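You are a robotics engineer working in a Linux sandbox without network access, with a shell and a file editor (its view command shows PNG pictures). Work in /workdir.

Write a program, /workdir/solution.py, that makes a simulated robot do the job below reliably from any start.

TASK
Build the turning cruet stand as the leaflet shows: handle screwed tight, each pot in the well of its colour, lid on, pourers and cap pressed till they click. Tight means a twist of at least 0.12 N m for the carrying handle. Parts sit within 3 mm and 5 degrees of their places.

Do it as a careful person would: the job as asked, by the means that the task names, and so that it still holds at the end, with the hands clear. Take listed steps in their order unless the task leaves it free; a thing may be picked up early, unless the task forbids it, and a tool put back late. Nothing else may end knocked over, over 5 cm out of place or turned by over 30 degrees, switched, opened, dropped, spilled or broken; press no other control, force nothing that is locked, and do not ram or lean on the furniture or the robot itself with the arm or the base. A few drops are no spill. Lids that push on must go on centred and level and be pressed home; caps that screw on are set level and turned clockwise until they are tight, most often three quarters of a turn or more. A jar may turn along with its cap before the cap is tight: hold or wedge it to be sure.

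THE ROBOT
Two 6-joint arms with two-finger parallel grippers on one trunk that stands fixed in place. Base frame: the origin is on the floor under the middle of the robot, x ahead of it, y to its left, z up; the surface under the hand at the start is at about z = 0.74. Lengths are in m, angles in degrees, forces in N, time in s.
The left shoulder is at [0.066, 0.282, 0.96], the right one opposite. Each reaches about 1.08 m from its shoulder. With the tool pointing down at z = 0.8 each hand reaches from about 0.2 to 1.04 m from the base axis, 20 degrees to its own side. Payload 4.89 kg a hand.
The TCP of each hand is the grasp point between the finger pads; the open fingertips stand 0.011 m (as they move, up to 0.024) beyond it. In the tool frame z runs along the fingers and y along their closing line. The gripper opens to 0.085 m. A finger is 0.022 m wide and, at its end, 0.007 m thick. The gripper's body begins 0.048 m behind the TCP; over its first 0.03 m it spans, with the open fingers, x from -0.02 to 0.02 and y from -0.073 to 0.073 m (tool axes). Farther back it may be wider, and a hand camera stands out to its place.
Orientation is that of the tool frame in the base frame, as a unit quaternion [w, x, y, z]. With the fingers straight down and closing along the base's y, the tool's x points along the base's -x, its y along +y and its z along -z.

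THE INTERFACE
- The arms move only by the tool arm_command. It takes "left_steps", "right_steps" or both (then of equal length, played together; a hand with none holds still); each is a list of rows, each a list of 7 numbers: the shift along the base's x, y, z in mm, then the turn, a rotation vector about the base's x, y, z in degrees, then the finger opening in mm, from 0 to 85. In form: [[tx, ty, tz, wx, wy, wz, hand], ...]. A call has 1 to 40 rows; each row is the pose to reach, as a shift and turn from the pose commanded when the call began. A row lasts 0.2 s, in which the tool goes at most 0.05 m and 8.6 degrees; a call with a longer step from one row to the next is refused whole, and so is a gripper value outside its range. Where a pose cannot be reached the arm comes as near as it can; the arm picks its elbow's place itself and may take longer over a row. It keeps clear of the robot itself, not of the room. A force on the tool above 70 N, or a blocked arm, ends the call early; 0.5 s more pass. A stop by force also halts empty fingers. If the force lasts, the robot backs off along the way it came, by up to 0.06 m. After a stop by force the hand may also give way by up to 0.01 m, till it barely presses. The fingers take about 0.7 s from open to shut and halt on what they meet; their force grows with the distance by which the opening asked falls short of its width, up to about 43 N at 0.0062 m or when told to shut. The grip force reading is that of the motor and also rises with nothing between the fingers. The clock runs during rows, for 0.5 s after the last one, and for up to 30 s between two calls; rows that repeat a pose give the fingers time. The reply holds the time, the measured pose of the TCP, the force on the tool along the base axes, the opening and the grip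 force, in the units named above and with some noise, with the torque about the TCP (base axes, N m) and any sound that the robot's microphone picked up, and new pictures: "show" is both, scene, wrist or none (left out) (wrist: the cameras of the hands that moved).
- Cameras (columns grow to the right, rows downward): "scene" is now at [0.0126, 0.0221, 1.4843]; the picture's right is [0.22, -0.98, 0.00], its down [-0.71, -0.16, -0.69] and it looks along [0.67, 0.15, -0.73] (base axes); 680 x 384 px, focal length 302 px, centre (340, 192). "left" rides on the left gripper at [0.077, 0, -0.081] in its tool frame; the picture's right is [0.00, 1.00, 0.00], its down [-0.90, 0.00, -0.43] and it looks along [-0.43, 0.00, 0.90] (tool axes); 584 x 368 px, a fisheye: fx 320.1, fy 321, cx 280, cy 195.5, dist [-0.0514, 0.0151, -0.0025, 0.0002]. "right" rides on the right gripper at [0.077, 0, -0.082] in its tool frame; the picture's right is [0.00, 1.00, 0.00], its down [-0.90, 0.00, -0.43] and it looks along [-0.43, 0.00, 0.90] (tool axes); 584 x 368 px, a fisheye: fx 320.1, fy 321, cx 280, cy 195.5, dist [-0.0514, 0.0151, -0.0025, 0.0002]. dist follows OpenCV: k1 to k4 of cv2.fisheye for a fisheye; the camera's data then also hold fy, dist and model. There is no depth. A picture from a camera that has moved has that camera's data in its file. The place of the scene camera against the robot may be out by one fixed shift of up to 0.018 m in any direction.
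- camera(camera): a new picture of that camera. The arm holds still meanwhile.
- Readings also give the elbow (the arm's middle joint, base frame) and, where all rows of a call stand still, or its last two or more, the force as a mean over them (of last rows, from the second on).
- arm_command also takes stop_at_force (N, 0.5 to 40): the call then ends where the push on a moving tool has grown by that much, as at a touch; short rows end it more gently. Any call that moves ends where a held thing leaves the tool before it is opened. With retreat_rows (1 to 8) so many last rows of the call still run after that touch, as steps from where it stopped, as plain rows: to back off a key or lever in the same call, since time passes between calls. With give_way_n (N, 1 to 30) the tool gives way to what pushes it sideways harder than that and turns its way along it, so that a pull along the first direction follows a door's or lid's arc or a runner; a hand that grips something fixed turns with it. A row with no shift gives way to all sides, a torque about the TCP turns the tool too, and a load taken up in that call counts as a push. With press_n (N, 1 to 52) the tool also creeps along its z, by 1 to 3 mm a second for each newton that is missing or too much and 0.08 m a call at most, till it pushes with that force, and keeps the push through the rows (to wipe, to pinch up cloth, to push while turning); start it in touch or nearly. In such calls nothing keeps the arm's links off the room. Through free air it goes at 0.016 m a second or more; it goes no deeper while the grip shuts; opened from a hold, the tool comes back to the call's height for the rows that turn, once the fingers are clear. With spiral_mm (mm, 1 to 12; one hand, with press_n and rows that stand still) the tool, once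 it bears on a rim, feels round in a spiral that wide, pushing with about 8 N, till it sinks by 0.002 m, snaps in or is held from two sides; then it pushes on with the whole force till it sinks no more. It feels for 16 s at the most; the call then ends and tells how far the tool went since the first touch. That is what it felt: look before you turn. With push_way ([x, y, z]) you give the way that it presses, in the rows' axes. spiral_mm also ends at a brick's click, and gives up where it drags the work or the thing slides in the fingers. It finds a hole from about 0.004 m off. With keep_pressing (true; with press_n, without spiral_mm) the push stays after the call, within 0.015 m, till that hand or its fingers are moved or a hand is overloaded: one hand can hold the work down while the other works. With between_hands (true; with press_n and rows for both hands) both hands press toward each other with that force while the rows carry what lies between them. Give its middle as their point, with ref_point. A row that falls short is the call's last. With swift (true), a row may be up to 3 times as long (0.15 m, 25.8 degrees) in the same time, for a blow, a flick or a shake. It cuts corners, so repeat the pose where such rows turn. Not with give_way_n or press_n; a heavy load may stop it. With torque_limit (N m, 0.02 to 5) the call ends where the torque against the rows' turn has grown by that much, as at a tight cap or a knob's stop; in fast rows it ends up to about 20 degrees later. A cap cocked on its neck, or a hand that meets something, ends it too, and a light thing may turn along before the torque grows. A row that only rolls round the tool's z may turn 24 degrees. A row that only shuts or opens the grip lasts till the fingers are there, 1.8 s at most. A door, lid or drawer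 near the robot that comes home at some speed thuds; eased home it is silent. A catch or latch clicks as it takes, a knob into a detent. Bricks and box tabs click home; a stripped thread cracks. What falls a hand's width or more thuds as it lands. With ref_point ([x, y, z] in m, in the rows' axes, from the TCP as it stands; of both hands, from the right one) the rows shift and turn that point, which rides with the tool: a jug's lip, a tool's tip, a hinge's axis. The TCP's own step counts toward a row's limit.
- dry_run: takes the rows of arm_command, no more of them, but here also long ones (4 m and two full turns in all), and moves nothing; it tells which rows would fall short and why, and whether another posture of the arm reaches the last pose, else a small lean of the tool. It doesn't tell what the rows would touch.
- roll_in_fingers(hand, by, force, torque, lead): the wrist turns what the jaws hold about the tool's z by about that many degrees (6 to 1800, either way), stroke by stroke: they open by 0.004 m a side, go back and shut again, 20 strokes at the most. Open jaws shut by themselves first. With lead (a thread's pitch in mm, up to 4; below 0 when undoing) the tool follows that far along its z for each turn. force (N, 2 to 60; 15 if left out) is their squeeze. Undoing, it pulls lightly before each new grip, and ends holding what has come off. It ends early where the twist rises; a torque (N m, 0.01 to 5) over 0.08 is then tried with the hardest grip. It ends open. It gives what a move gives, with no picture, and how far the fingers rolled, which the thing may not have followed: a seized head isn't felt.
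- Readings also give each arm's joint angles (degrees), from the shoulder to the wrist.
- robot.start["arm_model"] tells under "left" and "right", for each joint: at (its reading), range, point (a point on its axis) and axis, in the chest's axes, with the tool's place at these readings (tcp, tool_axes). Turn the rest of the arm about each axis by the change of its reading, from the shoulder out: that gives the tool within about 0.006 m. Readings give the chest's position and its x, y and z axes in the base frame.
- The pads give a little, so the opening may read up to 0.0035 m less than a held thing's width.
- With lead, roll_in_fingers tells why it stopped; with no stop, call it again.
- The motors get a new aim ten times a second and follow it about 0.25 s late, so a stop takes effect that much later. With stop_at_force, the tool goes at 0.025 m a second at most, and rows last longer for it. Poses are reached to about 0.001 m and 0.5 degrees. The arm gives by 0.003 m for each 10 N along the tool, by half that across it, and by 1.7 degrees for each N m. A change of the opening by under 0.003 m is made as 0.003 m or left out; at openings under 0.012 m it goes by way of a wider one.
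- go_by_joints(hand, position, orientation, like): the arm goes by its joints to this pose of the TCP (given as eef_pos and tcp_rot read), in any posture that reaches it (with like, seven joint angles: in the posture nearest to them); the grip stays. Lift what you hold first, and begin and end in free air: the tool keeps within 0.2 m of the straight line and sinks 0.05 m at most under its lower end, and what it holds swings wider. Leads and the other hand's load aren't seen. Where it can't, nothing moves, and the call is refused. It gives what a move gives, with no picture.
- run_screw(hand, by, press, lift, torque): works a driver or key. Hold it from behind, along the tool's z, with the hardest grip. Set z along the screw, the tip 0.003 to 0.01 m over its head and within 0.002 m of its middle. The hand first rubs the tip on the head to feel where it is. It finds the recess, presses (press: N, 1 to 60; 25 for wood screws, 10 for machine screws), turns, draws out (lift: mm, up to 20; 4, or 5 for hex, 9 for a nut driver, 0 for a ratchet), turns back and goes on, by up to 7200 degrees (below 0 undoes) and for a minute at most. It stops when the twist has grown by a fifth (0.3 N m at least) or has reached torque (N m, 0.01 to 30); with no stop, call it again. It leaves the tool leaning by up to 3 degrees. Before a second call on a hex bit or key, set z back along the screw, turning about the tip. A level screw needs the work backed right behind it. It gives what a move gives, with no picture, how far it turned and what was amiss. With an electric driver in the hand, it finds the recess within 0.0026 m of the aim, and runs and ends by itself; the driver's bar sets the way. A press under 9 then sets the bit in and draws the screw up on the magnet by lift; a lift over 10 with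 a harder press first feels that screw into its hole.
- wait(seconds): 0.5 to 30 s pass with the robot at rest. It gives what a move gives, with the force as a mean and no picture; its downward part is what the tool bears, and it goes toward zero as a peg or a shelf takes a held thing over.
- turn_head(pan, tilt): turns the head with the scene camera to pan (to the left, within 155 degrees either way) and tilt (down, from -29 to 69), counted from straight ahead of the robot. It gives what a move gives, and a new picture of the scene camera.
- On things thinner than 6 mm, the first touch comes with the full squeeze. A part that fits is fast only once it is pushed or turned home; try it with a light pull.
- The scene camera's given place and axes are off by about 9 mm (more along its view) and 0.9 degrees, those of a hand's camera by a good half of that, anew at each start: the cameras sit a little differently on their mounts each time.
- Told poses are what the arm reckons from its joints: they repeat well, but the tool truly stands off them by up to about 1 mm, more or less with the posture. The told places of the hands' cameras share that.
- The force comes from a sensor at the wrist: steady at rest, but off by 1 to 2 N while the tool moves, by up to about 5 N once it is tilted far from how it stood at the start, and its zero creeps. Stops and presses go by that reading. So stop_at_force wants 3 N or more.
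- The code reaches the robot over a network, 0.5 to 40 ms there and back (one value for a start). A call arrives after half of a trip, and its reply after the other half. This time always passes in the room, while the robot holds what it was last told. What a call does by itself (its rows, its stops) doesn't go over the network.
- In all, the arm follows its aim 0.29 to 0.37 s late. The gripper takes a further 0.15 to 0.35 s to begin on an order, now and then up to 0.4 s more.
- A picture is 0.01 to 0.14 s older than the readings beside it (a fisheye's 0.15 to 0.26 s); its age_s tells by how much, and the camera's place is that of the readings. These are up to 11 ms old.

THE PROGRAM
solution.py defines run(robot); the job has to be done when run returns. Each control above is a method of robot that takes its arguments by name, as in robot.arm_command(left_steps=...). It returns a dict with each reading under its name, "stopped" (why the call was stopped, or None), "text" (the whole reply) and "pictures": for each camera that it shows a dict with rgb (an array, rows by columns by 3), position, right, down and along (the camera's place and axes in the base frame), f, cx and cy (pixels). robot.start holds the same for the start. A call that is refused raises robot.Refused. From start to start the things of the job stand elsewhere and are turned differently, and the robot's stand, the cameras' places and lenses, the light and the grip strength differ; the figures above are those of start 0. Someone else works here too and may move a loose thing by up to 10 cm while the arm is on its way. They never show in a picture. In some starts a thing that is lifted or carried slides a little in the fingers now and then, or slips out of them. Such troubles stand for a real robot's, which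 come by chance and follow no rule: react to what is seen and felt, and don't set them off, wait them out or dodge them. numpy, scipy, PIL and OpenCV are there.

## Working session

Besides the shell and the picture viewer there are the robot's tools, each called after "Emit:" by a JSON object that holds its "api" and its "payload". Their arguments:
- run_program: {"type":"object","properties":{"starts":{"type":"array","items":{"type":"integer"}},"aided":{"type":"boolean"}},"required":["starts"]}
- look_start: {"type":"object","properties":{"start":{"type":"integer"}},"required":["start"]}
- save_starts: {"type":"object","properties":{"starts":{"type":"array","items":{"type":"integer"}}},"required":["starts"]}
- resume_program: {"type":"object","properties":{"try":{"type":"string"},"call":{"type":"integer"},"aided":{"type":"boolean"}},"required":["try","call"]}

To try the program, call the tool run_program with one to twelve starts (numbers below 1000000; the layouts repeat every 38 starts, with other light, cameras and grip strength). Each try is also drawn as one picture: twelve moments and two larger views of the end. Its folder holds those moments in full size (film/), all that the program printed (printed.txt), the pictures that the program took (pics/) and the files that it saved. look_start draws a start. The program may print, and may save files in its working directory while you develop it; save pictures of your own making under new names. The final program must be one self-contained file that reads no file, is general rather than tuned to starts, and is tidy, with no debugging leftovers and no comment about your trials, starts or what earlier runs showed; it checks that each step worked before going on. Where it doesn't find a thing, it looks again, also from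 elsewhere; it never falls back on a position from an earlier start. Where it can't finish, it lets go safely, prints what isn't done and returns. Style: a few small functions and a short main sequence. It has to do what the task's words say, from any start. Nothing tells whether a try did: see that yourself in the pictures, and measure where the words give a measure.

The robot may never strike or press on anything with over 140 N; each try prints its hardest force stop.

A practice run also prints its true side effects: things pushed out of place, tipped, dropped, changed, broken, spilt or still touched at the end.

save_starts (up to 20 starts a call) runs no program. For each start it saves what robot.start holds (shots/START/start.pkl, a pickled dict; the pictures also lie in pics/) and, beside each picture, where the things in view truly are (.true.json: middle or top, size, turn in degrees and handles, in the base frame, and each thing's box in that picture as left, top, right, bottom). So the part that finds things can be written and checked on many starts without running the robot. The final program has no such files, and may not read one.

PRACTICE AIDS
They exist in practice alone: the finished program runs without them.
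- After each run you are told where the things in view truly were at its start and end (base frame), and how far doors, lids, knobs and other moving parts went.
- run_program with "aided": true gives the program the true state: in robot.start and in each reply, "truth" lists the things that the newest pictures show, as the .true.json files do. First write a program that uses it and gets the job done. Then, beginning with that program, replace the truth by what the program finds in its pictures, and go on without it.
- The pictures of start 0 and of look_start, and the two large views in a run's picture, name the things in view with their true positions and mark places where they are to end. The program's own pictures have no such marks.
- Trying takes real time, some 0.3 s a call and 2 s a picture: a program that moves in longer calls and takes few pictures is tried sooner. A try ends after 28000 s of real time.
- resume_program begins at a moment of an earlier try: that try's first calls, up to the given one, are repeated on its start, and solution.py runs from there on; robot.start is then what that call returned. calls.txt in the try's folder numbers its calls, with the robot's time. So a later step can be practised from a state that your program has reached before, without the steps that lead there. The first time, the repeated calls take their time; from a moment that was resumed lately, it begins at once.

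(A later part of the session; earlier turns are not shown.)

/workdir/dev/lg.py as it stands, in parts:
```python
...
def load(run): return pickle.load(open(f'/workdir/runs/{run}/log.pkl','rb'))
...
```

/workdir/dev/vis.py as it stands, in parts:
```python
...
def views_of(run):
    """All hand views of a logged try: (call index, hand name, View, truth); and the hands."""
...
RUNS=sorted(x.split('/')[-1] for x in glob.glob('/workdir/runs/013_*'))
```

```bash
cd /workdir; cat dev/vis.py dev/det1.py dev/dets.sh dev/plan1.py; cat dev/hand1.py; python tab2.py | head -70
```

```text
import sys,pickle,glob,json
sys.path.insert(0,'/workdir/dev')
for f in sorted(glob.glob('/workdir/src/[a-z]_*.py')): exec(compile(open(f).read(),f,'exec'))
from lg import *
np.set_printoptions(suppress=True,precision=3,linewidth=160)
NAME={'iron foot':'foot','bearing ring':'ring','bamboo turntable':'turntable','soy sauce cruet':'soy','vinegar cruet':'vinegar','chilli pot':'pot','chilli pot lid':'lid','toothpick holder':'holder','carrying handle':'handle','steel pourer':'pourer','toothpick cap':'cap'}
M0=pose([0.077,0,-0.0815],Rotation.from_euler('ZYX',[90,0,-25.5],degrees=True).as_matrix())
def campose(p):
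    return pose(p['position'],Rotation.from_matrix(np.array([p['right'],p['down'],p['along']]).T).as_matrix())
def draw(view,items,sc=2,rgb=None):
    i=cv2.resize((view.rgb if rgb is None else rgb)[:,:,::-1].copy(),None,fx=sc,fy=sc,interpolation=cv2.INTER_CUBIC)
    for t in items:
        P,T,N,C_,O=t.shape.contour(apply(inverse(t.frame),view.camera[:3,3])); P=apply(t.frame,P)
        if not len(P): continue
        s=view.shows(P,[x for x in items if x is not t and x.kind!='board'])
        for (u,v),o in zip((view.pixels(P[s])+0.5)*sc-0.5,O[s]):
            u,v=int(round(u)),int(round(v))
            i[max(v,0):v+1+(sc>2),max(u,0):u+1+(sc>2)]=(0,255,255) if o else (255,0,255)
    return cv2.rotate(i,cv2.ROTATE_180)
def unpack(d):
    d=dict(d)
    if d.get('pictures'): d['pictures']={k:dict(p,rgb=cv2.imdecode(p['rgb'],1)) for k,p in d['pictures'].items()}
    return d
class Replay:
    """Plays back a logged try."""
    class Refused(Exception): pass
    class End(BaseException): pass
    def __init__(s,run):
        s.log=load(run); s.start=unpack(s.log[0][2]); s.k=0
    def __getattr__(s,name):
        def call(**kw):
            s.k+=1
            if s.k>=len(s.log) or s.log[s.k][0]!=name: raise s.End(s.k)
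            d=s.log[s.k][2]
            if 'refused' in d: raise s.Refused(d['refused'])
            return unpack(d)
        return call
def views_of(run):
    """All hand views of a logged try: (call index, hand name, View, truth); and the hands."""
    r=Replay(run); H={n:Hand(r,n) for n in('left','right')}; out=[]
    for k,(name,kw,d) in enumerate(r.log[1:],1):
        if 'left_eef_pos' in d:
            for h in H.values(): h.read(d)
        if name=='camera' and kw['camera'] in H:
            h=H[kw['camera']]; v=View(unpack(d)['pictures'][h.name],h); v.k,v.name,v.truth=k,h.name,d.get('truth'); out.append(v)
    return out,H
def truths(V):
    T={}
    for v in V:
        for t in v.truth or []:
            n=NAME.get(t['name'],t['name'])
            if n=='pourer' and n in T and np.linalg.norm(np.array(T[n]['centre'])-t['centre'])>.02: n='pourer2'
            T[n]=t
    return T
def dmount(h): return np.r_[(h.mount[:3,3]-M0[:3,3])*1000,Rotation.from_matrix(h.mount[:3,:3]@M0[:3,:3].T).as_rotvec(degrees=True)].round(2)
RUNS=sorted(x.split('/')[-1] for x in glob.glob('/workdir/runs/013_*'))
from vis import *
import time
def survey_offline(run):
    V,H=views_of(run); V=V[:9]
    b=rough_board(V[0]); calibrate(V,{b:(20,20,.01,.01,.01,3)},(16,14,12,9,6,4,3,2,1.5))
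    return V,H,Scene(list(H.values()),b)
if __name__=='__main__':
  for run in sys.argv[1:] or RUNS:
    t0=time.time(); V,H,S=survey_offline(run); T=truths(V); o=[]; DEBUG[:]=[(0,)*5]
    S.take_stock(V[1:])
    for n in PARTS:
        f=S.parts.get(n)
        if f is None: o.append(f'{n}: NONE'); continue
        S.parts[n]=f; x=min((x for k,x in T.items() if k.startswith(kind_of(n))),key=lambda x:np.linalg.norm(f.middle-x['centre']))
        D=[d for d in DEBUG if d[0]==n]; me=[d for d in D if d[1] is f][0]
        rival=max([d for d in D if np.linalg.norm(d[1].middle-f.middle)>.004 or angle(d[1].axis,f.axis)>15],key=lambda d:d[2]*(d[3]-CONVINCING),default=(0,0,0,0))
        e=np.linalg.norm(f.middle-x['centre'])*1000; dt=angle(f.axis,Z)-x['tilt']
        o.append(f"{n[:4]} {e:.1f}/{dt:.0f} {me[3]:.2f}({rival[3]:.2f})"+('!!!' if e>3 or abs(dt)>8 else ''))
    print(run[4:],f'{time.time()-t0:.0f}s',len(DEBUG),' | '.join(o),flush=True)
bash det.sh > /tmp/det.out; cat /tmp/det.out | sed 's/ | /\n/g' | awk '/^start/{printf "\n%s %s %s:",$1,$2,$3} /!!!|NONE/{printf " [%s]",$0}'
from vis import *
from lay import layout
import time
class FakeRobot:
    start=unpack(load('014_start0')[0][2])
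def scene_of(s,rng):
    T=layout(s); H=[Hand(FakeRobot,n) for n in('left','right')]
    for h in H: h.aim=h.tool=h.home
    S=Scene(H,Thing('board',pose([*T['board']['centre'][:2],TABLE])))
    S.leaflet.frame=pose(np.array(T['leaflet']['centre'])*[1,1,0]+[-.0965,-.21,TABLE] if 'leaflet' in T else S.board.frame[:3,3]+([.2025,.089,0] if s==8 else [.1775,.09,0]))
    for n in PARTS:
        if n not in T: continue
        t=T[n]; k=kind_of(n); c=np.array(t['centre']); b=rng.uniform(0,360)
        if (s,n)==(8,'holder'): b=0
        if 5<t['tilt']<50:
            d=(c-S.board.middle)[:2]/S.board.shape.half; b=(0 if d[0]>0 else 180) if abs(d[0])>abs(d[1]) else 90*np.sign(d[1])
        A=turn(Z,b)@turn(Y,t['tilt']); S.parts[n]=Thing(k,pose(c-A@SHAPES[k].middle,A))
        if t['tilt']>50 or t['tilt']==0: S.parts[n]=S.rested(S.parts[n])
    S.cloth=apply(S.board.frame,list(itertools.product(np.arange(-.13,.1,.004),np.arange(-.59,-.435,.004),[.015])))
    return S
def step(S,n,to_seat):
    g=next(grasps(S,n,to_seat),None)
    if g is None: return ' NOGRASP',None
    h=g.hand; h.load=Thing(kind_of(n),inverse(g.tool)@S.parts[n].frame); h.width=g.width; near=S.parts[n].middle; txt=''
    room=Room(S,n); cr=room.cramp(h,g.tool,gripper_points(g.opening,g.width))
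    if g.tilt is not None or cr>6: txt+=f" {h.name[0].upper()}{angle(g.tool[:3,2],-Z):.0f}/{angle(h.load.axis,-Z):.0f}"+'E'*int(g.width!=HOLDS[kind_of(n)].width)+(f'c{cr}' if cr>6 else '')+{None:'',0:'^'}.get(g.tilt,'_')
    if g.tilt is None:
        old=S.parts.pop(n) if n!='turntable' else None; t=next(seatings(S,h,n),None)
        if t is None: txt+=' NOSEAT'; S.parts[n]=Thing(kind_of(n),pose(S.seat(n)))
        else: S.parts[n]=h.carried(t)
        S.mounted.append(n); S.restack(); h.load=None; return txt,True
    c,t=next(placings(S,room,h,h.load,g.width,g.tilt,free_spots(S,n,near,bool(g.tilt)))); S.parts[n]=h.carried(t); h.load=None
    return txt+'T'*int(S.inside_board(S.parts[n].middle)<0),False
if __name__=='__main__':
  for s in map(int,sys.argv[1:]):
    rng=np.random.default_rng(s); S=scene_of(s,rng); o=[]; t0=time.time()
    if S.parts['foot'].tilt>2 or not fitters(S): o.append('foot'+step(S,'foot',False)[0])
    for n in list(SEATS)[2:]:
        if n in S.parts and np.linalg.norm((S.parts[n].middle-S.parts['foot'].middle)[:2])<.14: o.append('('+n+step(S,n,False)[0]+')')
    for n in SEATS:
        if n not in S.parts: continue
        txt=''
        for k in range(5):
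            t,done=step(S,n,True); txt+=t
            if done is None:
                nb=min((m for m in S.parts if m not in (n,'foot',*S.mounted)),key=lambda m:np.linalg.norm(S.parts[m].middle-S.parts[n].middle),default=None)
                if nb: txt+='['+nb+step(S,nb,False)[0]+']'
            if done: break
        else: txt+=' LOOP'
        if txt.count(' ')>1 or 'c' in txt or 'T' in txt or 'N' in txt: o.append(n+txt)
    print(s,f'{time.time()-t0:.0f}s',' | '.join(o),flush=True)
import pickle
LOG=[]
M0=pose([0.077,0,-0.0815],Rotation.from_euler('ZYX',[90,0,-25.5],degrees=True).as_matrix())
MOUNT={'left':nudged(M0,np.r_[np.array([10.3,-.8,-6.6])*MM,np.radians([-.17,.08,-.42])]),'right':nudged(M0,np.r_[np.array([0,7.2,4.3])*MM,np.radians([-.07,-.28,-.19])])}
def ik(s,T):
    R=T[:3,:3]
    W=T[:3,3]-0.242*R[:,2]-[0.06,0.42*s,0.96]
    rho=np.hypot(W[0],W[1]); yaw=np.degrees(np.arctan2(W[1],W[0])+s*np.arcsin(0.134/rho))
    b,g,r=Rotation.from_matrix(turn(Z,-yaw)@R@DOWN).as_euler('YXZ',degrees=True)
    d=np.sqrt(rho**2-0.134**2)-0.1*np.cos(np.radians(b)); h=W[2]+0.1*np.sin(np.radians(b))
    L=np.hypot(d,h); c=(L*L-0.425**2-0.392**2)/(2*0.425*0.392)
    assert c<=1,T
    return np.array([yaw,b,g,r])
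def fkR(q): return turn(Z,q[0])@Rotation.from_euler('YXZ',q[1:],degrees=True).as_matrix()@DOWN
def mm(x): return np.round(np.array(x)*1000,1).tolist()
def down(p,yaw=0): return pose(p,turn(Z,yaw)@DOWN)
class Hand:
    def __init__(s,robot,name):
        s.r=robot; s.n=name; s.s=1 if name=='left' else -1; s.read(robot.start); s.g=85 if s.gap>0.08 else s.gap*1000 if s.gf<5 else 0; s.aim=s.T.copy(); s.mount=MOUNT[name]
    def read(s,d):
        s.d=d; q=d[s.n+'_tcp_rot']
        s.T=pose(d[s.n+'_eef_pos'],Rotation.from_quat([*q[1:],q[0]]).as_matrix()); s.gap=d[s.n+'_finger_gap']; s.F=np.array(d[s.n+'_force'])
        s.Q=np.array(d[s.n+'_ft_torque']); s.gf=d[s.n+'_finger_force']
    def extra(s):
        return [l for l in s.d['text'].split('\n') if not l.startswith(('left_','right_','time_s','chest','head','left joints','right joints'))]
    def send(s,path,**kw):
        rows=[[*((T[:3,3]-s.aim[:3,3])*1000),*Rotation.from_matrix(T[:3,:3]@s.aim[:3,:3].T).as_rotvec(degrees=True),s.g] for T in path]
        d=s.r.arm_command(**{s.n+'_steps':[[float(x) for x in r] for r in rows]},**kw); s.read(d)
        s.aim=s.T.copy() if d['stopped'] or kw.get('press_n') else path[-1]
        if s.extra(): print('    >',' | '.join(s.extra()).replace('the force on the tool changed by as much as was asked; the commanded pose now lies on the row\'s line, as far along as the tool got','TOUCH'))
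        return d
    def go(s,T,g=None,v=0.04,hold=2,**kw):
        if g is not None: s.g=g
        q1=ik(s.s,T); q0=ik(s.s,s.aim); p0=s.aim[:3,3]; p=T[:3,3]
        n=1
        while True:
            P=[pose(p0+(p-p0)*t,fkR(q0+(q1-q0)*t)) for t in np.linspace(0,1,n+1)]
            if np.linalg.norm(p-p0)/n<=v and max(Rotation.from_matrix(a[:3,:3]@b[:3,:3].T).magnitude() for a,b in zip(P,P[1:]))<np.radians(7.5): break
            n+=1
        P=P[1:]
        while len(P)>20: s.send(P[:18],**kw); P=P[18:]
        return s.send(P+[P[-1]]*hold,**kw)
    def exact(s,T,**kw):
        s.go(T,**kw); e0=s.T[:3,3]-T[:3,3]; a0=np.degrees(Rotation.from_matrix(s.T[:3,:3]@T[:3,:3].T).magnitude())
        s.send([pose(s.aim[:3,3]-e0,T[:3,:3]@s.T[:3,:3].T@s.aim[:3,:3])]*3)
        print('  exact',mm(e0),round(a0,2),'->',mm(s.T[:3,3]-T[:3,3]),round(np.degrees(Rotation.from_matrix(s.T[:3,:3]@T[:3,:3].T).magnitude()),2))
    def exact(s,T,**kw): s.go(T,**kw)
    def by(s,d,**kw): return s.go(shifted(s.aim,d),**kw)
    def touch(s,dz,F=5,v=0.003):
        p0=s.T[:3,3].copy(); s.by([0,0,-dz],v=v,hold=0,stop_at_force=F); s.show('touch',p0)
    def show(s,t,p0=None): print(' ',t,mm(s.T[:3,3]),'' if p0 is None else mm(s.T[:3,3]-p0),'F',s.F.tolist(),'Q',s.Q.tolist(),'gap',mm(s.gap),s.gf,'t',s.d['time_s'])
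    def grip(s,g):
        s.g=g; d=s.send([s.aim]*2); s.show(f'grip {g}'); return d
    def look(s,target,dist,R,label=''):
        c=(pose(axes=R)@s.mount); s.go(pose(np.array(target)-c[:3,3]-dist*c[:3,2],R)); return s.pic(label)
    def pic(s,label=''):
        d=s.r.camera(camera=s.n); p=d['pictures'][s.n]
        LOG.append(dict(pic=p,hand=s.n,p=s.T[:3,3],R=s.T[:3,:3],gap=s.gap,label=label,truth=d.get('truth')))
        return View(p,s.T,s.gap,s.mount)
    def held(s,n,guess,label='held'):
        v=s.pic(label+' '+n); f=fit([v],SHAPES[n],s.T@guess,[3,.3,2,.5,3,5],s.T[:3,:3]); h=inverse(s.T)@f
        print('  in hand',n,mm(h[:3,3]),np.round(h[:3,2],3),'expected',mm(guess[:3,3])); return h,v
def dump(): pickle.dump(LOG,open('log.pkl','wb'))
def tr(h,*names):
    d=h.r.camera(camera='scene')
    for t in d['truth']:
        if any(n in t['name'] for n in names): print('  TRUE',t['name'],t['centre'],t['yaw'],t['tilt'],t['foot_top_z'])

def side_grasp(c,a,tilt,along,depth):
    y=unit(np.cross(a,Z)); ah=unit(a*[1,1,0]); z=-np.sin(np.radians(tilt))*ah-np.cos(np.radians(tilt))*Z; R=np.c_[np.cross(y,z),y,z]
    if R[2,0]<-1e-6 or abs(R[2,0])<1e-6 and R[0,0]>0: R=R@turn(Z,180)
    return pose(c+along*a-z*depth,R)
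def best_yaw(s,f,h):
    best=None
    for yaw in range(0,360,10):
        G=pose(f[:3,3],turn(Z,yaw)@f[:3,:3])@inverse(h)
        try: q=ik(s,G)
        except AssertionError: continue
        cost=abs(q[1])+.2*abs(q[3])+(q[2]*s>0)*40
        if best is None or cost<best[0]: best=cost,G,q
    return best[1]
0 12 [0.628, 0.205] -90.0 vinegar cruet(0.863,-0.018,0.762 t90) []
1 12 [0.685, 0.234] -90.0 vinegar cruet(0.925,-0.03,0.762 t90); toothpick holder(0.903,0.073,0.756 t90) []
2 12 [0.744, 0.12] -90.0 bearing ring(0.565,-0.027,0.754 t22); chilli pot lid(0.927,-0.02,0.761 t29) []
3 12 [0.675, 0.236] -91.0 vinegar cruet(0.91,-0.059,0.762 t90); steel pourer(0.862,-0.13,0.752 t90); toothpick cap(0.905,0.212,0.749 t180) []
4 12 [0.695, 0.188] -90.0 bearing ring(0.518,0.289,0.755 t23); soy sauce cruet(0.932,-0.036,0.762 t90) []
5 12 [0.687, 0.15] -90.0 chilli pot(0.747,-0.236,0.768 t25) []
6 12 [0.745, 0.038] -90.0 carrying handle(0.655,0.178,0.794 t0) []
7 12 [0.732, 0.106] -88.0 soy sauce cruet(0.898,-0.331,0.762 t90) []
8 12 [0.62, 0.089] -89.0 chilli pot(0.81,-0.14,0.768 t23); toothpick holder(0.842,0.163,0.756 t90); carrying handle(0.45,0.254,0.761 t73) []
9 12 [0.695, 0.088] -90.0 toothpick holder(0.839,-0.325,0.756 t90); toothpick cap(0.874,-0.054,0.757 t35) []
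10 12 [0.695, 0.088] -90.0 bearing ring(0.518,-0.091,0.754 t22); soy sauce cruet(0.945,-0.276,0.762 t90); toothpick cap(0.915,-0.118,0.749 t180) []
11 12 [0.744, 0.104] -90.0 chilli pot(0.849,-0.279,0.769 t27) []
12 12 [0.695, 0.088] -90.0 soy sauce cruet(0.934,-0.075,0.762 t90); vinegar cruet(0.932,-0.153,0.762 t90); chilli pot(0.846,-0.304,0.767 t19) []
13 12 [0.695, 0.038] -90.0 vinegar cruet(0.455,-0.113,0.762 t90); chilli pot lid(0.724,-0.346,0.761 t30) []
14 12 [0.631, 0.154] -91.0 steel pourer(0.917,-0.018,0.753 t90) []
15 12 [0.695, 0.038] -90.0 chilli pot(0.88,-0.32,0.768 t25); carrying handle(0.514,0.21,0.761 t73); steel pourer(0.449,-0.086,0.753 t90); steel pourer(0.783,-0.409,0.753 t90) []
16 12 [0.695, 0.088] -90.0 iron foot(0.882,0.068,0.791 t8); steel pourer(0.73,-0.313,0.751 t119) []
17 12 [0.645, 0.088] -90.0 toothpick cap(0.429,-0.098,0.749 t180) []
18 12 [0.695, 0.188] -90.0 vinegar cruet(0.926,-0.024,0.762 t90); steel pourer(0.51,0.291,0.752 t90) []
19 12 [0.645, 0.188] -90.0 vinegar cruet(0.874,0.033,0.762 t90); chilli pot(0.462,0.003,0.769 t28); carrying handle(0.555,0.328,0.794 t0) []
20 12 [0.695, 0.088] -90.0 vinegar cruet(0.93,-0.055,0.762 t90); toothpick holder(0.483,-0.103,0.756 t90) []
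21 12 [0.745, 0.138] -90.0 soy sauce cruet(0.514,-0.002,0.762 t90); toothpick holder(0.972,-0.191,0.756 t90) []
22 12 [0.793, 0.228] -90.0  []
23 12 [0.743, 0.219] -90.0  []
24 12 [0.645, 0.138] -90.0  []
25 12 [0.695, 0.138] -90.0 vinegar cruet(0.925,-0.092,0.762 t90); toothpick cap(0.511,-0.015,0.756 t25) []
26 12 [0.688, 0.227] -90.0  []
27 11 [0.695, 0.188] -90.0 vinegar cruet(0.862,-0.257,0.762 t90); toothpick holder(0.911,-0.066,0.756 t90) []
28 12 [0.745, 0.188] -90.0 chilli pot(0.934,0.052,0.767 t20); toothpick holder(0.957,0.125,0.756 t90); carrying handle(0.558,0.341,0.758 t95); steel pourer(0.788,-0.197,0.752 t90) []
29 12 [0.745, 0.138] -90.0 vinegar cruet(0.984,0.043,0.762 t90); chilli pot lid(0.77,-0.245,0.762 t32) []
30 12 [0.645, 0.238] -90.0 steel pourer(0.837,0.09,0.752 t90) []
31 12 [0.728, 0.169] -90.0 chilli pot(0.909,-0.154,0.769 t27); toothpick holder(0.949,-0.078,0.756 t90) []
32 12 [0.745, 0.038] -90.0 steel pourer(0.866,-0.345,0.752 t90) []
33 12 [0.636, 0.024] -90.0  []
34 12 [0.645, 0.088] -90.0 carrying handle(0.555,0.228,0.794 t0); toothpick cap(0.858,-0.011,0.749 t180) []
35 12 [0.695, 0.138] -90.0 chilli pot(0.877,-0.058,0.769 t31); chilli pot lid(0.775,-0.246,0.761 t30); carrying handle(0.525,0.291,0.761 t72) []
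36 12 [0.645, 0.238] -90.0 chilli pot lid(0.829,-0.14,0.761 t27) []
37 12 [0.695, 0.038] -90.0 chilli pot(0.877,-0.118,0.769 t32); chilli pot lid(0.88,-0.284,0.761 t28); toothpick holder(0.837,-0.349,0.769 t0) []
iron foot [ 0.621 -0.006  0.791] [0.882 0.284 0.793]
bearing ring [ 0.477 -0.091  0.754] [0.913 0.299 0.757]
bamboo turntable [0.608 0.261 0.772] [0.831 0.576 0.772]
soy sauce cruet [ 0.514 -0.345  0.762] [0.945 0.18  0.791]
vinegar cruet [ 0.455 -0.257  0.762] [0.984 0.17  0.791]
chilli pot [ 0.462 -0.331  0.767] [0.949 0.245 0.773]
chilli pot lid [ 0.499 -0.346  0.761] [0.949 0.22  0.767]
toothpick holder [ 0.483 -0.349  0.756] [0.972 0.198 0.781]
carrying handle [0.45  0.168 0.758] [0.679 0.486 0.794]
steel pourer [ 0.449 -0.409  0.751] [0.917 0.291 0.765]
toothpick cap [ 0.429 -0.238  0.749] [0.915 0.28  0.761]
```

View /workdir/start0/pics/000_scene.png

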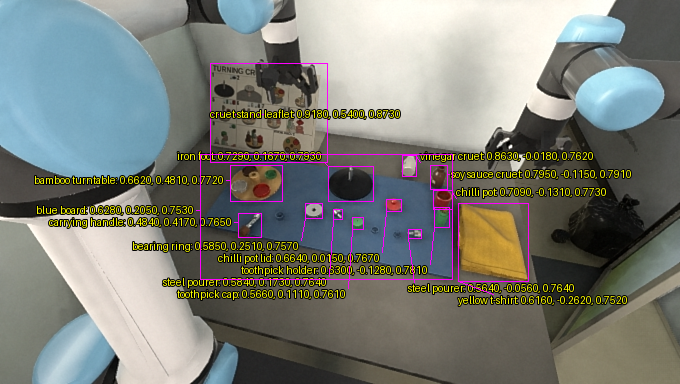

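```bash
cd /workdir; for i in 2 4 6; do echo "== m$i"; cat dev/m$i.py; done; cat runs/011_start0/printed.txt | cut -c1-220 | head -90; cat dev/lg.py; cat dev/det.sh
```

```text
== m2
def run(robot):
  try:
    L=Arm(robot,'left'); Q=Arm(robot,'right'); T=truth(robot.start)
    C={n:np.array(t['centre']) for n,t in T.items()}
    Q.go([0.5,-0.5,1.05],DOWN)
    for yaw in (0,-75,-150,75,150):
        R=Rz(yaw)@DOWN
        L.look(C['bearing ring'],0.2,R,'cal')
        L.look([0.62,0.36,0.76],0.3,R,'cal')
    L.go([0.6,0.35,0.95],DOWN)
    for yaw in (0,-90):
        L.look(C['bamboo turntable'],0.19,Rz(yaw)@Ry(20)@DOWN,'tt top')
    L.go([0.6,0.35,0.95],DOWN)
    L.look(C['carrying handle'],0.16,Ry(20)@DOWN,'handle top')
    L.look([0.584,0.173,0.764],0.15,Ry(20)@DOWN,'pourer top')
    L.go([0.6,0.35,0.95],DOWN)
    # low views
    R=Ry(-45)@DOWN
    L.go([0.55,0.48,0.9],R)
    L.look(C['bamboo turntable']+[0,0,0.03],0.22,R,'tt low')
    L.go([0.55,0.2,0.95],R)
    L.look(C['iron foot']+[0,0,0.02],0.18,R,'foot low')
    L.go([0.55,0.45,1.05],DOWN)
    for yaw in (0,-75,-150,75,150):
        R=Rz(yaw)@DOWN
        Q.look([0.62,0.0,0.76],0.2,R,'cal')
        Q.look([0.65,-0.03,0.76],0.3,R,'cal')
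    Q.go([0.6,-0.1,0.95],DOWN)
    # hold and show
    Rv=Rz(-50)@Ry(-65)@DOWN
    spot=np.array([0.66,-0.05,0.97])
    for n,z,w,yaw in (('toothpick cap',0.785,34,0),('chilli pot lid',0.793,14,0),('toothpick holder',0.82,32,0),('chilli pot',0.803,48,0),('soy sauce cruet',0.843,26,0)):
        c=C[n]; R=Rz(yaw)@DOWN
        Q.go([c[0],c[1],0.9],R,g=w+16); Q.go([c[0],c[1],z],R,v=0.02); Q.pic('pre '+n); Q.grip(w-8)
        Q.go([c[0],c[1],0.9],R); Q.pic('held '+n)
        Q.go(spot,Rz(40)@DOWN)
        obj=spot+[0,0,c[2]-z]
        L.look(obj,0.17,Rv,'side '+n)
        L.go(L.p-[0,0,0.06]); L.pic('below '+n)
        L.go(L.p+[-0.05,0.08,0.06])
        Q.go([c[0],c[1],0.9],R); Q.go([c[0],c[1],z+0.0005],R,v=0.02); Q.grip(w+16); Q.go([c[0],c[1],0.9],R)
  finally: dump()
== m4
def run(robot):
  try:
    L=Hand(robot,'left'); post=np.array([.7291,.1674,0])
    T=down([.6,.35,.9]); err=lambda: mm(L.T[:3,3]-L.aim[:3,3])
    L.go(T); o=[err()]
    for k in range(3): L.send([L.aim]*3); o.append(err())
    print('still',o); o=[]
    for k in range(6): L.by([.0003,0,0]); o.append(err())
    print('0.3mm',o); o=[]
    for k in range(6): L.by([0,0,-.003]); o.append(err())
    print('down3',o); o=[]
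    for k in range(4): L.go(shifted(T,[0,0,.03])); L.go(T); o.append(err())
    print('repeat',o)
    a=unit(np.array([-.983,.172,.09])); c=np.array([.485,.422,.7648]); f=pose(c-.042*a,swing(Z,a))
    L.g=46; v=L.look(c,.17,DOWN,'handle'); f=fit([v],SHAPES['handle'],f,[5,5,.3,1,1,10],reaches=(8,8,6,5,4,3,2,1.5,1.2)); a=f[:3,2]; c=apply(f,SHAPES['handle'].middle); print(mm(c),a)
    T=side_grasp(c,a,15,.029,.014)
    L.go(shifted(T,[0,0,.06]),g=46); L.go(T,v=.02); L.grip(0); h=inverse(L.T)@f
    L.by([0,0,.12]); h,v=L.held('handle',h)
    G=best_yaw(1,pose([.56,.40,.752]),h); print(ik(1,G))
    L.go(shifted(G,[0,0,.08])); L.go(shifted(G,[0,0,.005]),v=.02); L.held('handle',h); L.touch(.012,3,.002); L.grip(46); L.by(-.06*G[:3,2],v=.02); L.pic('stood'); tr(L,'handle')
    L.by([0,0,.08]); L.go(down([.56,.40,.9])); v=L.pic('handle up')
    f=fit([v],SHAPES['handle'],pose([.56,.40,.752]),[5,5,.3,.3,.3,10]); print(mm(f[:3,3]),f[:3,2])
    L.go(down(f[:3,3]+[0,0,.084])); L.grip(0); h=inverse(L.T)@f
    L.by([0,0,.1]); L.go(down(post+[0,0,.84+.084])); h,v=L.held('handle',h)
    G=down(post+[0,0,.84+.084]); G=shifted(G,(post-(G@h)[:3,3])*[1,1,0]); L.go(G)
    L.touch(.03,5,.002); L.pic('on stud'); tr(L,'handle','foot')
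  finally: dump()
== m6
def run(robot):
  try:
    L=Hand(robot,'left'); post=np.array([.7291,.1674,0])
    Q=Hand(robot,'right'); L.go(down([.6,.35,1.0]))
    Q.go(down([.795,-.115,.92]),g=58); Q.go(down([.7945,-.115,.814]),v=.02); Q.grip(0); Q.by([0,0,.02]); Q.by([-.1,0,0]); Q.by([0,0,-.02],v=.01); Q.grip(58); Q.by([0,0,.1]); Q.go(down([.5,-.5,1.05]))
    tt=pose(post+[0,0,.782],turn(Z,-173)); hd=(SHAPES['handle'],pose(post+[0,0,.822]))
    def well(n):
        nonlocal tt
        w=apply(tt,[WELLS[n][0]*MM,WELLS[n][1]*MM,0]); r=w-post; return w*[1,1,0],np.degrees(np.arctan2(r[1],r[0]))+180
    def pick(n,c,z,g,yaw=0,z0=.752):
        L.go(down([c[0],c[1],.97],yaw),g=g); L.go(down([c[0],c[1],z0+z+.04],yaw)); v=L.pic('pre '+n); f=fit([v],SHAPES[n],pose([c[0],c[1],z0]),[5,5,.3,.2,.2,9]); print(n,mm(f[:3,3]))
        L.go(down(f[:3,3]+[0,0,z],yaw),v=.02); L.grip(0); h=inverse(L.T)@f; L.go(down([c[0],c[1],.93+z],yaw)); return h
    def over(n,h,wn,z):
        nonlocal tt
        w,yaw=well(wn); L.go(down(w+[0,0,.93+h[2,3]],yaw)); L.go(down(w+[0,0,z+.012+h[2,3]],yaw)); h,v=L.held(n,h)
        tt=fit([v],SHAPES['turntable'],tt,[1,1,.5,.2,.2,5],others=[hd,(SHAPES[n],L.T@h)]); print('tt',mm(tt[:3,3]),np.degrees(np.arctan2(tt[1,0],tt[0,0])))
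        w,_=well(wn); G=down(w+[0,0,z+.004+h[2,3]],yaw); return shifted(G,(w-(G@h)[:3,3])*[1,1,0]),h
    def trials(G,h,offs,dz,F=5):
        for off in offs:
            L.go(shifted(G,G[:3,:3]@[off[0]*MM,off[1]*MM,0]),v=.02); L.by([0,0,-dz],v=.002,hold=0,stop_at_force=F)
            print('   off',off,'tool err',mm(G[:3,:3].T@(L.T[:3,3]-G[:3,3]))[:2],'bottom z',mm((L.T@h)[2,3]),L.F)
            if off!=offs[-1]: L.go(pose([*L.aim[:2,3],G[2,3]],G[:3,:3]),v=.01)
    for n,c,z,g in (('soy',(.695,-.115),.072,58),):
        h=pick(n,c,z,g); G,h=over(n,h,n,.80)
        trials(G,h,[(3,0),(2,0),(-1.2,0),(0,0)],.02); L.grip(g); L.by([0,0,.09]); tr(L,{'holder':'holder','pot':'chilli pot','soy':'soy'}[n],'turnt')
    L.go(down([.62,.2,1.0])); L.g=44
    n='pourer'; a=unit(np.array([-.69,-.72,0])); c=np.array([.585,.172,.7645]); f=pose(c-.018*a,swing(Z,a))
    v=L.look(c,.17,DOWN,n); f=fit([v],SHAPES[n],f,[5,5,.3,1,1,10]); a=f[:3,2]; c=apply(f,SHAPES[n].middle); print(mm(c),a)
    T=side_grasp(c,a,40,-.0035,.0195)
    L.go(shifted(T,[0,0,.08])); L.go(shifted(T,-.03*T[:3,2])); L.pic('pre pourer'); L.go(T,v=.02); L.grip(0); h=inverse(L.T)@f
    L.by([0,0,.12]); h,v=L.held(n,h)
    G=best_yaw(1,pose([.56,.40,.752]),h); print(ik(1,G))
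    L.go(shifted(G,[0,0,.1])); L.go(shifted(G,[0,0,.005]),v=.02); L.held(n,h); L.touch(.012,3,.002); L.grip(44); L.by(-.06*G[:3,2],v=.02); L.pic('stood'); tr(L,'pourer')
    L.by([0,0,.1]); h=pick(n,(.56,.40),.035,40); G,h=over(n,h,'soy',.869)
    trials(G,h,[(3,0),(2,0),(-1.2,0),(0,0)],.016)
    for F in (10,20,30,40):
        L.send([L.aim]*5,press_n=F); L.show(f'press {F}'); print(mm((L.T@h)[2,3]))
        if 'click' in L.d['text']: break
    L.held(n,h); L.grip(40); L.by([0,0,.06]); tr(L,'pourer','soy','turnt')
    h=pick('lid',(.664,.015),.042,30); G,h=over('lid',h,'pot',.833)
    trials(G,h,[(3,0),(2,0),(0,0)],.016); L.grip(30); L.by([0,0,.09]); tr(L,'chilli','turnt')
    h=pick('cap',(.566,.111),.029,48); G,h=over('cap',h,'holder',.850)
    trials(G,h,[(3,0),(2,0),(-1.2,0),(0,0)],.024)
    for F in (10,20,30,40):
        L.send([L.aim]*5,press_n=F); L.show(f'press {F}'); print(mm((L.T@h)[2,3]))
        if 'click' in L.d['text']: break
    L.held('cap',h); L.grip(48); L.by([0,0,.09]); tr(L,'toothpick','turnt')
    L.g=85
    for yaw in (0,90,-90): L.look(post+[0,0,.84],.22,turn(Z,yaw)@DOWN,'stand')
  finally: dump()
  grip 0 [794.6, -115.0, 814.4]  F [0.2, 0.3, 0.4] Q [-0.06, -0.02, 0.02] gap 43.9 42.4 t 398.1
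  grip 58 [694.2, -115.3, 814.4]  F [0.5, 0.4, 0.8] Q [-0.04, 0.06, 0.0] gap 57.6 0.1 t 403.9
soy [694.4, -115.3, 751.9]
  grip 0 [694.4, -115.3, 823.5]  F [-0.2, 0.4, 0.9] Q [-0.02, -0.04, 0.02] gap 42.0 42.9 t 417.7
  in hand soy [-0.6, 0.2, 72.5] [ 0.004 -0.001 -1.   ] expected [0.0, 0.1, 71.6]
tt [728.7, 167.1, 782.0] -172.79672808899107
    > stopped in row 7 (left hand): TOUCH
   off (3, 0) tool err [1.7, -0.1] bottom z 796.2 [-0.6 -1.6  1.3]
    > stopped in row 6 (left hand): TOUCH
   off (2, 0) tool err [2.8, 0.4] bottom z 797.0 [-0.5 -0.4 -0.1]
    > stopped in row 11 (left hand): TOUCH
   off (-1.2, 0) tool err [-0.3, -0.1] bottom z 788.4 [ 0.  -0.6  1.3]
    > stopped in row 11 (left hand): TOUCH
   off (0, 0) tool err [-0.6, -0.1] bottom z 788.6 [-0.3 -0.2  1.5]
  grip 58 [762.3, 210.8, 861.1]  F [-0.1, -0.2, 1.2] Q [0.05, 0.0, 0.02] gap 58.1 0.1 t 445.5
  TRUE bamboo turntable [0.729, 0.167, 0.802] -173.0 0 [0.782, 0.821]
  TRUE soy sauce cruet [0.762, 0.21, 0.828] -101.0 0 [0.789, 0.867]
[584.6, 172.3, 764.5] [-0.67733272 -0.73567556  0.00136606]
  grip 0 [578.3, 165.8, 779.6]  F [-1.9, 1.0, 0.5] Q [-0.03, -0.14, -0.13] gap 24.5 43.0 t 463.2
  in hand pourer [10.7, 0.2, 29.4] [-0.764 -0.009 -0.645] expected [11.0, 0.2, 28.9]
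[ 39.58983436   3.99277213 -49.69351564 -94.53570135]
  in hand pourer [10.5, 0.2, 29.6] [-0.761 -0.012 -0.649] expected [10.7, 0.2, 29.4]
    > stopped in row 6 (left hand): TOUCH
  touch [550.6, 412.2, 778.5] [0.4, -0.2, -5.2] F [3.5, -1.7, 1.0] Q [0.32, 0.48, -0.18] gap 24.5 42.7 t 473.1
  grip 44 [550.6, 412.2, 778.5]  F [3.6, -1.8, 1.0] Q [0.33, 0.5, -0.18] gap 44.4 0.0 t 474.5
  TRUE steel pourer [0.56, 0.4, 0.77] 117.0 0 [0.752, 0.788]
  TRUE steel pourer [0.573, -0.055, 0.765] 9.0 90 [0.747, 0.782]
pourer [559.1, 400.2, 752.0]
  grip 0 [558.9, 400.3, 787.2]  F [0.0, -0.2, 1.0] Q [0.06, 0.02, 0.02] gap 24.7 42.7 t 486.5
  in hand pourer [-1.0, -0.1, 35.8] [ 0.017  0.006 -1.   ] expected [-0.0, -0.2, 35.2]
tt [728.6, 167.7, 781.9] -172.9664794787881
    > stopped in row 7 (left hand): TOUCH
   off (3, 0) tool err [4.0, -0.3] bottom z 865.8 [-0.4 -0.7  2.2]
   off (2, 0) tool err [1.6, 0.1] bottom z 858.0 [-0.4 -1.4  3.7]
   off (-1.2, 0) tool err [-1.5, 0.3] bottom z 858.5 [0.5 0.4 3.4]
   off (0, 0) tool err [-0.4, 0.0] bottom z 858.4 [ 0.1 -0.5  3.6]
  press 10 [763.5, 212.0, 893.7]  F [1.0, 0.7, 10.4] Q [0.07, 0.07, 0.02] gap 24.7 42.7 t 514.5
857.9
    > heard: snap
  press 20 [765.0, 212.3, 891.9]  F [1.1, 3.5, 19.7] Q [0.14, 0.15, -0.02] gap 24.7 42.8 t 516.1
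856.1
  press 30 [765.3, 212.6, 891.1]  F [1.5, 2.7, 29.2] Q [0.11, 0.09, 0.02] gap 24.7 42.7 t 517.8
855.3
  press 40 [765.3, 212.3, 887.9]  F [-0.2, 3.0, 39.2] Q [0.2, 0.25, -0.02] gap 24.7 42.9 t 519.4
852.1
  in hand pourer [-3.1, -0.1, 35.4] [ 0.035  0.008 -0.999] expected [-1.0, -0.1, 35.8]
  grip 40 [766.1, 212.4, 889.1]  F [0.3, -0.1, 1.1] Q [0.02, 0.07, 0.03] gap 40.3 0.0 t 521.9
  TRUE bamboo turntable [0.728, 0.166, 0.802] -174.0 0 [0.782, 0.821]
  TRUE soy sauce cruet [0.764, 0.209, 0.828] -102.0 0 [0.789, 0.867]
  TRUE steel pourer [0.764, 0.209, 0.876] -9.0 0 [0.858, 0.894]
  TRUE steel pourer [0.573, -0.055, 0.765] 9.0 90 [0.747, 0.782]
lid [663.9, 15.3, 751.9]
  grip 0 [663.6, 14.5, 790.2]  F [-4.1, 5.3, 35.3] Q [0.24, 0.02, 0.0] gap 15.6 42.3 t 533.5
  in hand lid [-0.1, 0.8, 38.7] [-0.022 -0.005 -1.   ] expected [0.6, 0.9, 38.3]
tt [728.4, 167.4, 781.8] -172.21528832352158
    > stopped in row 4 (left hand): TOUCH
   off (3, 0) tool err [4.0, 0.6] bottom z 823.1 [0.9 0.6 3.1]
    > stopped in row 9 (left hand): TOUCH
   off (2, 0) tool err [3.4, 0.1] bottom z 824.0 [-0.5 -0.3  2. ]
    > stopped in row 9 (left hand): TOUCH
   off (0, 0) tool err [-0.4, 0.7] bottom z 823.9 [-0.1 -0.3  2.3]
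  grip 30 [695.4, 123.6, 862.6]  F [-0.3, -0.3, 1.3] Q [0.06, -0.03, 0.02] gap 30.5 0.0 t 554.0
  TRUE bamboo turntable [0.729, 0.166, 0.802] -173.0 0 [0.782, 0.821]
  TRUE chilli pot [0.695, 0.123, 0.81] 70.0 0 [0.789, 0.831]
  TRUE chilli pot lid [0.696, 0.124, 0.839] -138.0 0 [0.824, 0.854]
cap [566.6, 111.1, 752.0]
  grip 0 [566.3, 110.9, 781.1]  F [-0.4, -0.7, 1.3] Q [0.11, -0.04, 0.03] gap 33.1 42.0 t 563.1
  in hand cap [-0.2, 0.2, 29.9] [-0.002 -0.003 -1.   ] expected [-0.2, 0.3, 29.1]
tt [728.1, 166.8, 781.8] -172.92635989502864
    > stopped in row 12 (left hand): TOUCH
   off (3, 0) tool err [3.2, -0.0] bottom z 838.9 [-1.3  0.7  2.8]
    > stopped in row 11 (left hand): TOUCH
   off (2, 0) tool err [2.1, -0.1] bottom z 839.4 [ 0.2 -0.1  1.9]
    > stopped in row 7 (left hand): TOUCH
   off (-1.2, 0) tool err [-0.5, 0.3] bottom z 845.2 [-0.4 -0.1  1.2]
    > stopped in row 12 (left hand): TOUCH
   off (0, 0) tool err [-0.5, -0.2] bottom z 839.3 [-0.5 -0.3  2.6]
  press 10 [771.5, 132.9, 868.2]  F [0.7, -0.5, 10.6] Q [0.11, 0.02, 0.01] gap 33.1 42.0 t 592.5
838.3
  press 20 [772.2, 132.8, 867.2]  F [0.7, -1.3, 18.9] Q [0.08, -0.03, 0.02] gap 33.1 42.2 t 594.2
837.3
    > heard: snap
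  press 30 [773.4, 132.1, 864.9]  F [0.4, -2.4, 28.9] Q [0.03, -0.09, 0.01] gap 33.1 42.2 t 595.8
835.0
  press 40 [773.9, 132.2, 859.9]  F [-0.8, -1.4, 37.7] Q [-0.06, -0.04, 0.03] gap 32.9 41.8 t 597.4
830.0
  in hand cap [-1.9, 0.3, 27.9] [ 0.035 -0.002 -0.999] expected [-0.2, 0.2, 29.9]
  grip 48 [774.2, 132.4, 861.4]  F [-0.4, -0.1, 0.8] Q [0.04, -0.02, 0.02] gap 47.5 0.0 t 600.2
  TRUE bamboo turntable [0.728, 0.167, 0.802] -172.0 0 [0.782, 0.821]
  TRUE toothpick holder [0.773, 0.134, 0.818] 139.0 0 [0.789, 0.848]
import pickle,cv2,numpy as np,sys
def load(run): return pickle.load(open(f'/workdir/runs/{run}/log.pkl','rb'))
def montage(ims,cols,out):
    h=max(i.shape[0] for i in ims);w=max(i.shape[1] for i in ims)
    M=np.zeros((h*((len(ims)+cols-1)//cols),w*cols,3),np.uint8)
    for k,i in enumerate(ims): M[k//cols*h:k//cols*h+i.shape[0],k%cols*w:k%cols*w+i.shape[1]]=i
    cv2.imwrite(out,M)
def im(e,sc=1,txt='',crop=None):
    i=cv2.rotate(e['pic']['rgb'][:,:,::-1].copy(),cv2.ROTATE_180)
    if crop: i=i[crop[1]:crop[3],crop[0]:crop[2]]
    i=cv2.resize(i,None,fx=sc,fy=sc,interpolation=cv2.INTER_CUBIC if sc>1 else cv2.INTER_AREA)
    cv2.putText(i,txt+' '+e['label'],(4,14),0,0.45,(0,255,255),1); return i
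export OMP_NUM_THREADS=1; (python det1.py 013_start{39,40,41,44,46,47} > /tmp/o1 &  python det1.py 013_start{48,50,51,53,54,55} > /tmp/o2; wait); cat /tmp/o1 /tmp/o2
```

```bash
cd /workdir; grep -h -A4 "^still" runs/*/printed.txt | cut -c1-260; cat dev/m5.py | head -30; cat runs/010_start0/printed.txt | cut -c1-260 | head -40; ls runs/011_start0 runs/014_start0; cat runs/014_start0/printed.txt | head -30 | cut -c1-300
```

```text
still [[0.1, -0.5, 0.1], [0.1, -0.3, -0.2], [0.1, -0.3, -0.2], [0.1, -0.3, -0.2]]
0.3mm [[0.9, 0.1, -0.2], [0.5, 0.1, -0.2], [0.3, 0.1, -0.2], [0.8, -0.1, 0.0], [0.4, -0.1, 0.0], [0.1, -0.1, 0.0]]
down3 [[0.3, 0.0, -0.3], [0.3, 0.0, -0.3], [0.2, 0.0, -0.3], [0.1, 0.1, -0.2], [0.1, -0.1, 0.5], [0.0, 0.0, 0.5]]
repeat [[-0.1, -0.5, 0.1], [0.5, -0.5, -0.1], [0.5, -0.2, 0.0], [0.1, -0.6, -0.2]]
[484.7, 422.9, 764.5] [-0.97419817  0.20937575  0.08425985]
def run(robot):
  try:
    L=Hand(robot,'left')
    for k in range(7):
        d=robot.roll_in_fingers(hand='left',by=360,force=25,torque=0.2,lead=1.25); L.read(d); L.show('rolled'); print(L.extra(),d['stopped'],[k for k in d if not k.startswith(('left_','right_'))] if k==0 else '')
        tr(L,'handle','foot','turnt')
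        if k==0: L.pic('rolled')
        if 'tight' in d['text'] or d['stopped']: break
  finally: dump()
holder [630.0, -127.4, 752.0]
  grip 0 [629.9, -126.8, 814.7]  F [-0.1, -0.5, 0.7] Q [0.07, -0.05, 0.02] gap 31.9 43.0 t 320.7
  in hand holder [0.4, -0.2, 61.7] [-0.016  0.002 -1.   ] expected [0.0, -0.5, 62.7]
tt [729.4, 167.2, 782.1] -173.05904103519546
    > stopped in row 7 (left hand): TOUCH
   off (3, 0) tool err [2.2, -0.3] bottom z 797.0 [-0.7  0.6  1.4]
    > stopped in row 6 (left hand): TOUCH
   off (2, 0) tool err [2.2, 0.4] bottom z 797.9 [-0.3 -0.2 -0.1]
    > stopped in row 11 (left hand): TOUCH
   off (-1.2, 0) tool err [-0.3, -0.4] bottom z 789.5 [-0.3 -0.2  2.4]
    > stopped in row 11 (left hand): TOUCH
   off (0, 0) tool err [0.3, 0.2] bottom z 789.7 [ 0.1 -0.4  2.4]
  grip 46 [772.4, 132.9, 851.1]  F [0.2, -0.6, 0.6] Q [0.1, 0.04, 0.02] gap 46.3 0.0 t 348.5
  TRUE bamboo turntable [0.728, 0.167, 0.802] -172.0 0 [0.782, 0.821]
  TRUE toothpick holder [0.773, 0.133, 0.818] 139.0 0 [0.789, 0.848]
pot [708.5, -130.7, 751.9]
  grip 0 [708.3, -130.7, 799.8]  F [-0.5, -0.1, 1.2] Q [0.06, -0.05, 0.03] gap 47.3 41.5 t 360.1
  in hand pot [-1.0, -0.0, 48.8] [ 0.016  0.006 -1.   ] expected [0.0, -0.2, 47.9]
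tt [728.1, 167.1, 781.8] -172.29281322191883
    > stopped in row 7 (left hand): TOUCH
   off (3, 0) tool err [2.5, 0.4] bottom z 795.8 [1.5 1.3 0.8]
    > stopped in row 7 (left hand): TOUCH
   off (2, 0) tool err [1.8, 0.1] bottom z 795.9 [0.4 0.4 0.3]
    > stopped in row 11 (left hand): TOUCH
   off (-1.2, 0) tool err [-0.3, 0.3] bottom z 788.4 [ 0.1 -0.5  1.3]
    > stopped in row 11 (left hand): TOUCH
   off (0, 0) tool err [0.2, 0.1] bottom z 788.7 [-0.1 -0.5  1.4]
  grip 62 [693.9, 122.3, 837.5]  F [-0.1, -0.4, 1.0] Q [0.08, -0.01, 0.02] gap 61.9 0.2 t 385.7
  TRUE bamboo turntable [0.728, 0.166, 0.802] -173.0 0 [0.782, 0.822]
  TRUE chilli pot [0.694, 0.122, 0.81] 69.0 0 [0.789, 0.831]
  TRUE chilli pot lid [0.664, 0.015, 0.767] 171.0 0 [0.752, 0.782]
Traceback (most recent call last):
  File "solution.py", line 418, in run
    h=pick(n,c,z,g); G,h=over(n,h,n,.80)
  File "solution.py", line 405, in pick
    L.go(down([c[0],c[1],.97],yaw),g=g); L.go(down([c[0],c[1],z0+z+.04],yaw)); v=L.pic('pre '+n); f=fit([v],SHAPES[n],pose([c[0],c[1],z0]),[5,5,.3,.2,.2,9]); print(n,mm(f[:3,3]))
runs/011_start0:
calls.txt
film
film.png
log.pkl
pics
printed.txt
solution.py

runs/014_start0:
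a.pkl
b.pkl
calls.txt
film
film.png
log.pkl
pics
printed.txt
solution.py
far {'stopped': None, 'text': 'left hand would fall short: row 1 (row 1: joint 3 at its end (1 is at the shoulder); short by 0.174 m and 0.0 degrees; no clear posture reaches the last pose from here)', 'left hand would fall short': 'row 1 (row 1: joint 3 at its end (1 is at the shoulder); short by 0
body {'stopped': None, 'text': "left hand would fall short: row 7, 8 (row 7: the arm would meet the robot's body; short by 0.011 m and 2.0 degrees; no clear posture reaches the last pose from here; it does with the tool turned by [-7.0, 11.0, -8.0] degrees about the base axes)", 'left hand would fal
ok {'stopped': None, 'text': 'every row is in reach', 'every row is in reach': ''}
calls 11 cpu 0
```

```bash
cd /workdir/dev; cat > /tmp/wb.py <<'E'
import sys; sys.path.insert(0,'/workdir/dev')
from vis import *
def wb(rgb):
    light=(rgb.astype(np.float32)/255)**2.2
    b=np.log((light[...,2]+.004)/(light[...,0]+.004)); m=b>np.percentile(b,97)-.4
    return np.median(light[m],axis=0),m.mean(),light.mean()
for run in RUNS[:3]:
    V,H=views_of(run)
    for v in V[:9]: print(run,v.name,*[np.round(x,3) for x in wb(v.rgb)])
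for run in ('011_start0','010_start0','007_start0'):
  try:
    for e in load(run): print(run,e['hand'],e['label'],*[np.round(x,3) for x in wb(e['pic']['rgb'])])
  except Exception as x: print(x)
E
python /tmp/wb.py
```

```text
013_start39 left [0.096 0.194 0.33 ] 0.236 0.193
013_start39 left [0.087 0.164 0.276] 0.35 0.164
013_start39 left [0.068 0.128 0.216] 0.199 0.161
013_start39 left [0.064 0.125 0.22 ] 0.213 0.14
013_start39 left [0.08  0.157 0.272] 0.435 0.182
013_start39 right [0.07  0.139 0.259] 0.342 0.164
013_start39 right [0.076 0.148 0.276] 0.215 0.2
013_start39 right [0.099 0.184 0.325] 0.203 0.196
013_start39 right [0.099 0.187 0.334] 0.397 0.184
013_start40 left [0.034 0.072 0.125] 0.195 0.095
013_start40 left [0.023 0.049 0.089] 0.316 0.056
013_start40 left [0.025 0.053 0.094] 0.188 0.064
013_start40 left [0.023 0.051 0.089] 0.185 0.058
013_start40 left [0.028 0.058 0.101] 0.405 0.079
013_start40 right [0.033 0.066 0.111] 0.368 0.084
013_start40 right [0.03  0.06  0.099] 0.221 0.096
013_start40 right [0.041 0.078 0.128] 0.217 0.103
013_start40 right [0.037 0.074 0.122] 0.41 0.068
013_start41 left [0.074 0.145 0.28 ] 0.243 0.186
013_start41 left [0.043 0.087 0.164] 0.307 0.101
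013_start41 left [0.038 0.076 0.145] 0.209 0.103
013_start41 left [0.043 0.085 0.16 ] 0.2 0.107
013_start41 left [0.046 0.092 0.177] 0.387 0.139
013_start41 right [0.034 0.082 0.184] 0.387 0.106
013_start41 right [0.055 0.128 0.289] 0.238 0.184
013_start41 right [0.046 0.111 0.247] 0.217 0.133
013_start41 right [0.038 0.094 0.208] 0.42 0.106
011_start0 left pre soy [0.072 0.139 0.243] 0.387 0.15
011_start0 left held soy [0.055 0.111 0.19 ] 0.316 0.132
011_start0 left pourer [0.062 0.122 0.212] 0.801 0.135
011_start0 left pre pourer [0.062 0.125 0.216] 0.597 0.134
011_start0 left held pourer [0.053 0.109 0.187] 0.439 0.146
011_start0 left held pourer [0.024 0.048 0.082] 0.599 0.131
011_start0 left stood [0.041 0.08  0.133] 0.471 0.191
011_start0 left pre pourer [0.043 0.087 0.151] 0.645 0.091
011_start0 left held pourer [0.053 0.106 0.184] 0.315 0.141
011_start0 left held pourer [0.064 0.128 0.22 ] 0.314 0.159
011_start0 left pre lid [0.085 0.17  0.298] 0.683 0.164
011_start0 left held lid [0.078 0.151 0.259] 0.519 0.165
011_start0 left pre cap [0.072 0.142 0.251] 0.77 0.144
011_start0 left held cap [0.085 0.17  0.302] 0.319 0.137
011_start0 left held cap [0.08  0.164 0.289] 0.319 0.131
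011_start0 left stand [0.07  0.136 0.239] 0.453 0.176
011_start0 left stand [0.085 0.167 0.293] 0.316 0.189
011_start0 left stand [0.07  0.139 0.247] 0.318 0.189
010_start0 left pre holder [0.087 0.17  0.293] 0.424 0.187
010_start0 left held holder [0.076 0.151 0.263] 0.307 0.13
010_start0 left pre pot [0.076 0.148 0.255] 0.392 0.154
010_start0 left held pot [0.078 0.148 0.251] 0.489 0.167
007_start0 left held ring [0.08  0.157 0.276] 0.488 0.165
007_start0 left ring on [0.07  0.139 0.243] 0.51 0.142
007_start0 left held turntable [0.085 0.164 0.284] 0.39 0.238
007_start0 left tt on [0.078 0.148 0.255] 0.44 0.194
007_start0 left stand [0.068 0.133 0.231] 0.437 0.175
007_start0 left pre handle [0.06  0.119 0.208] 0.462 0.126
```

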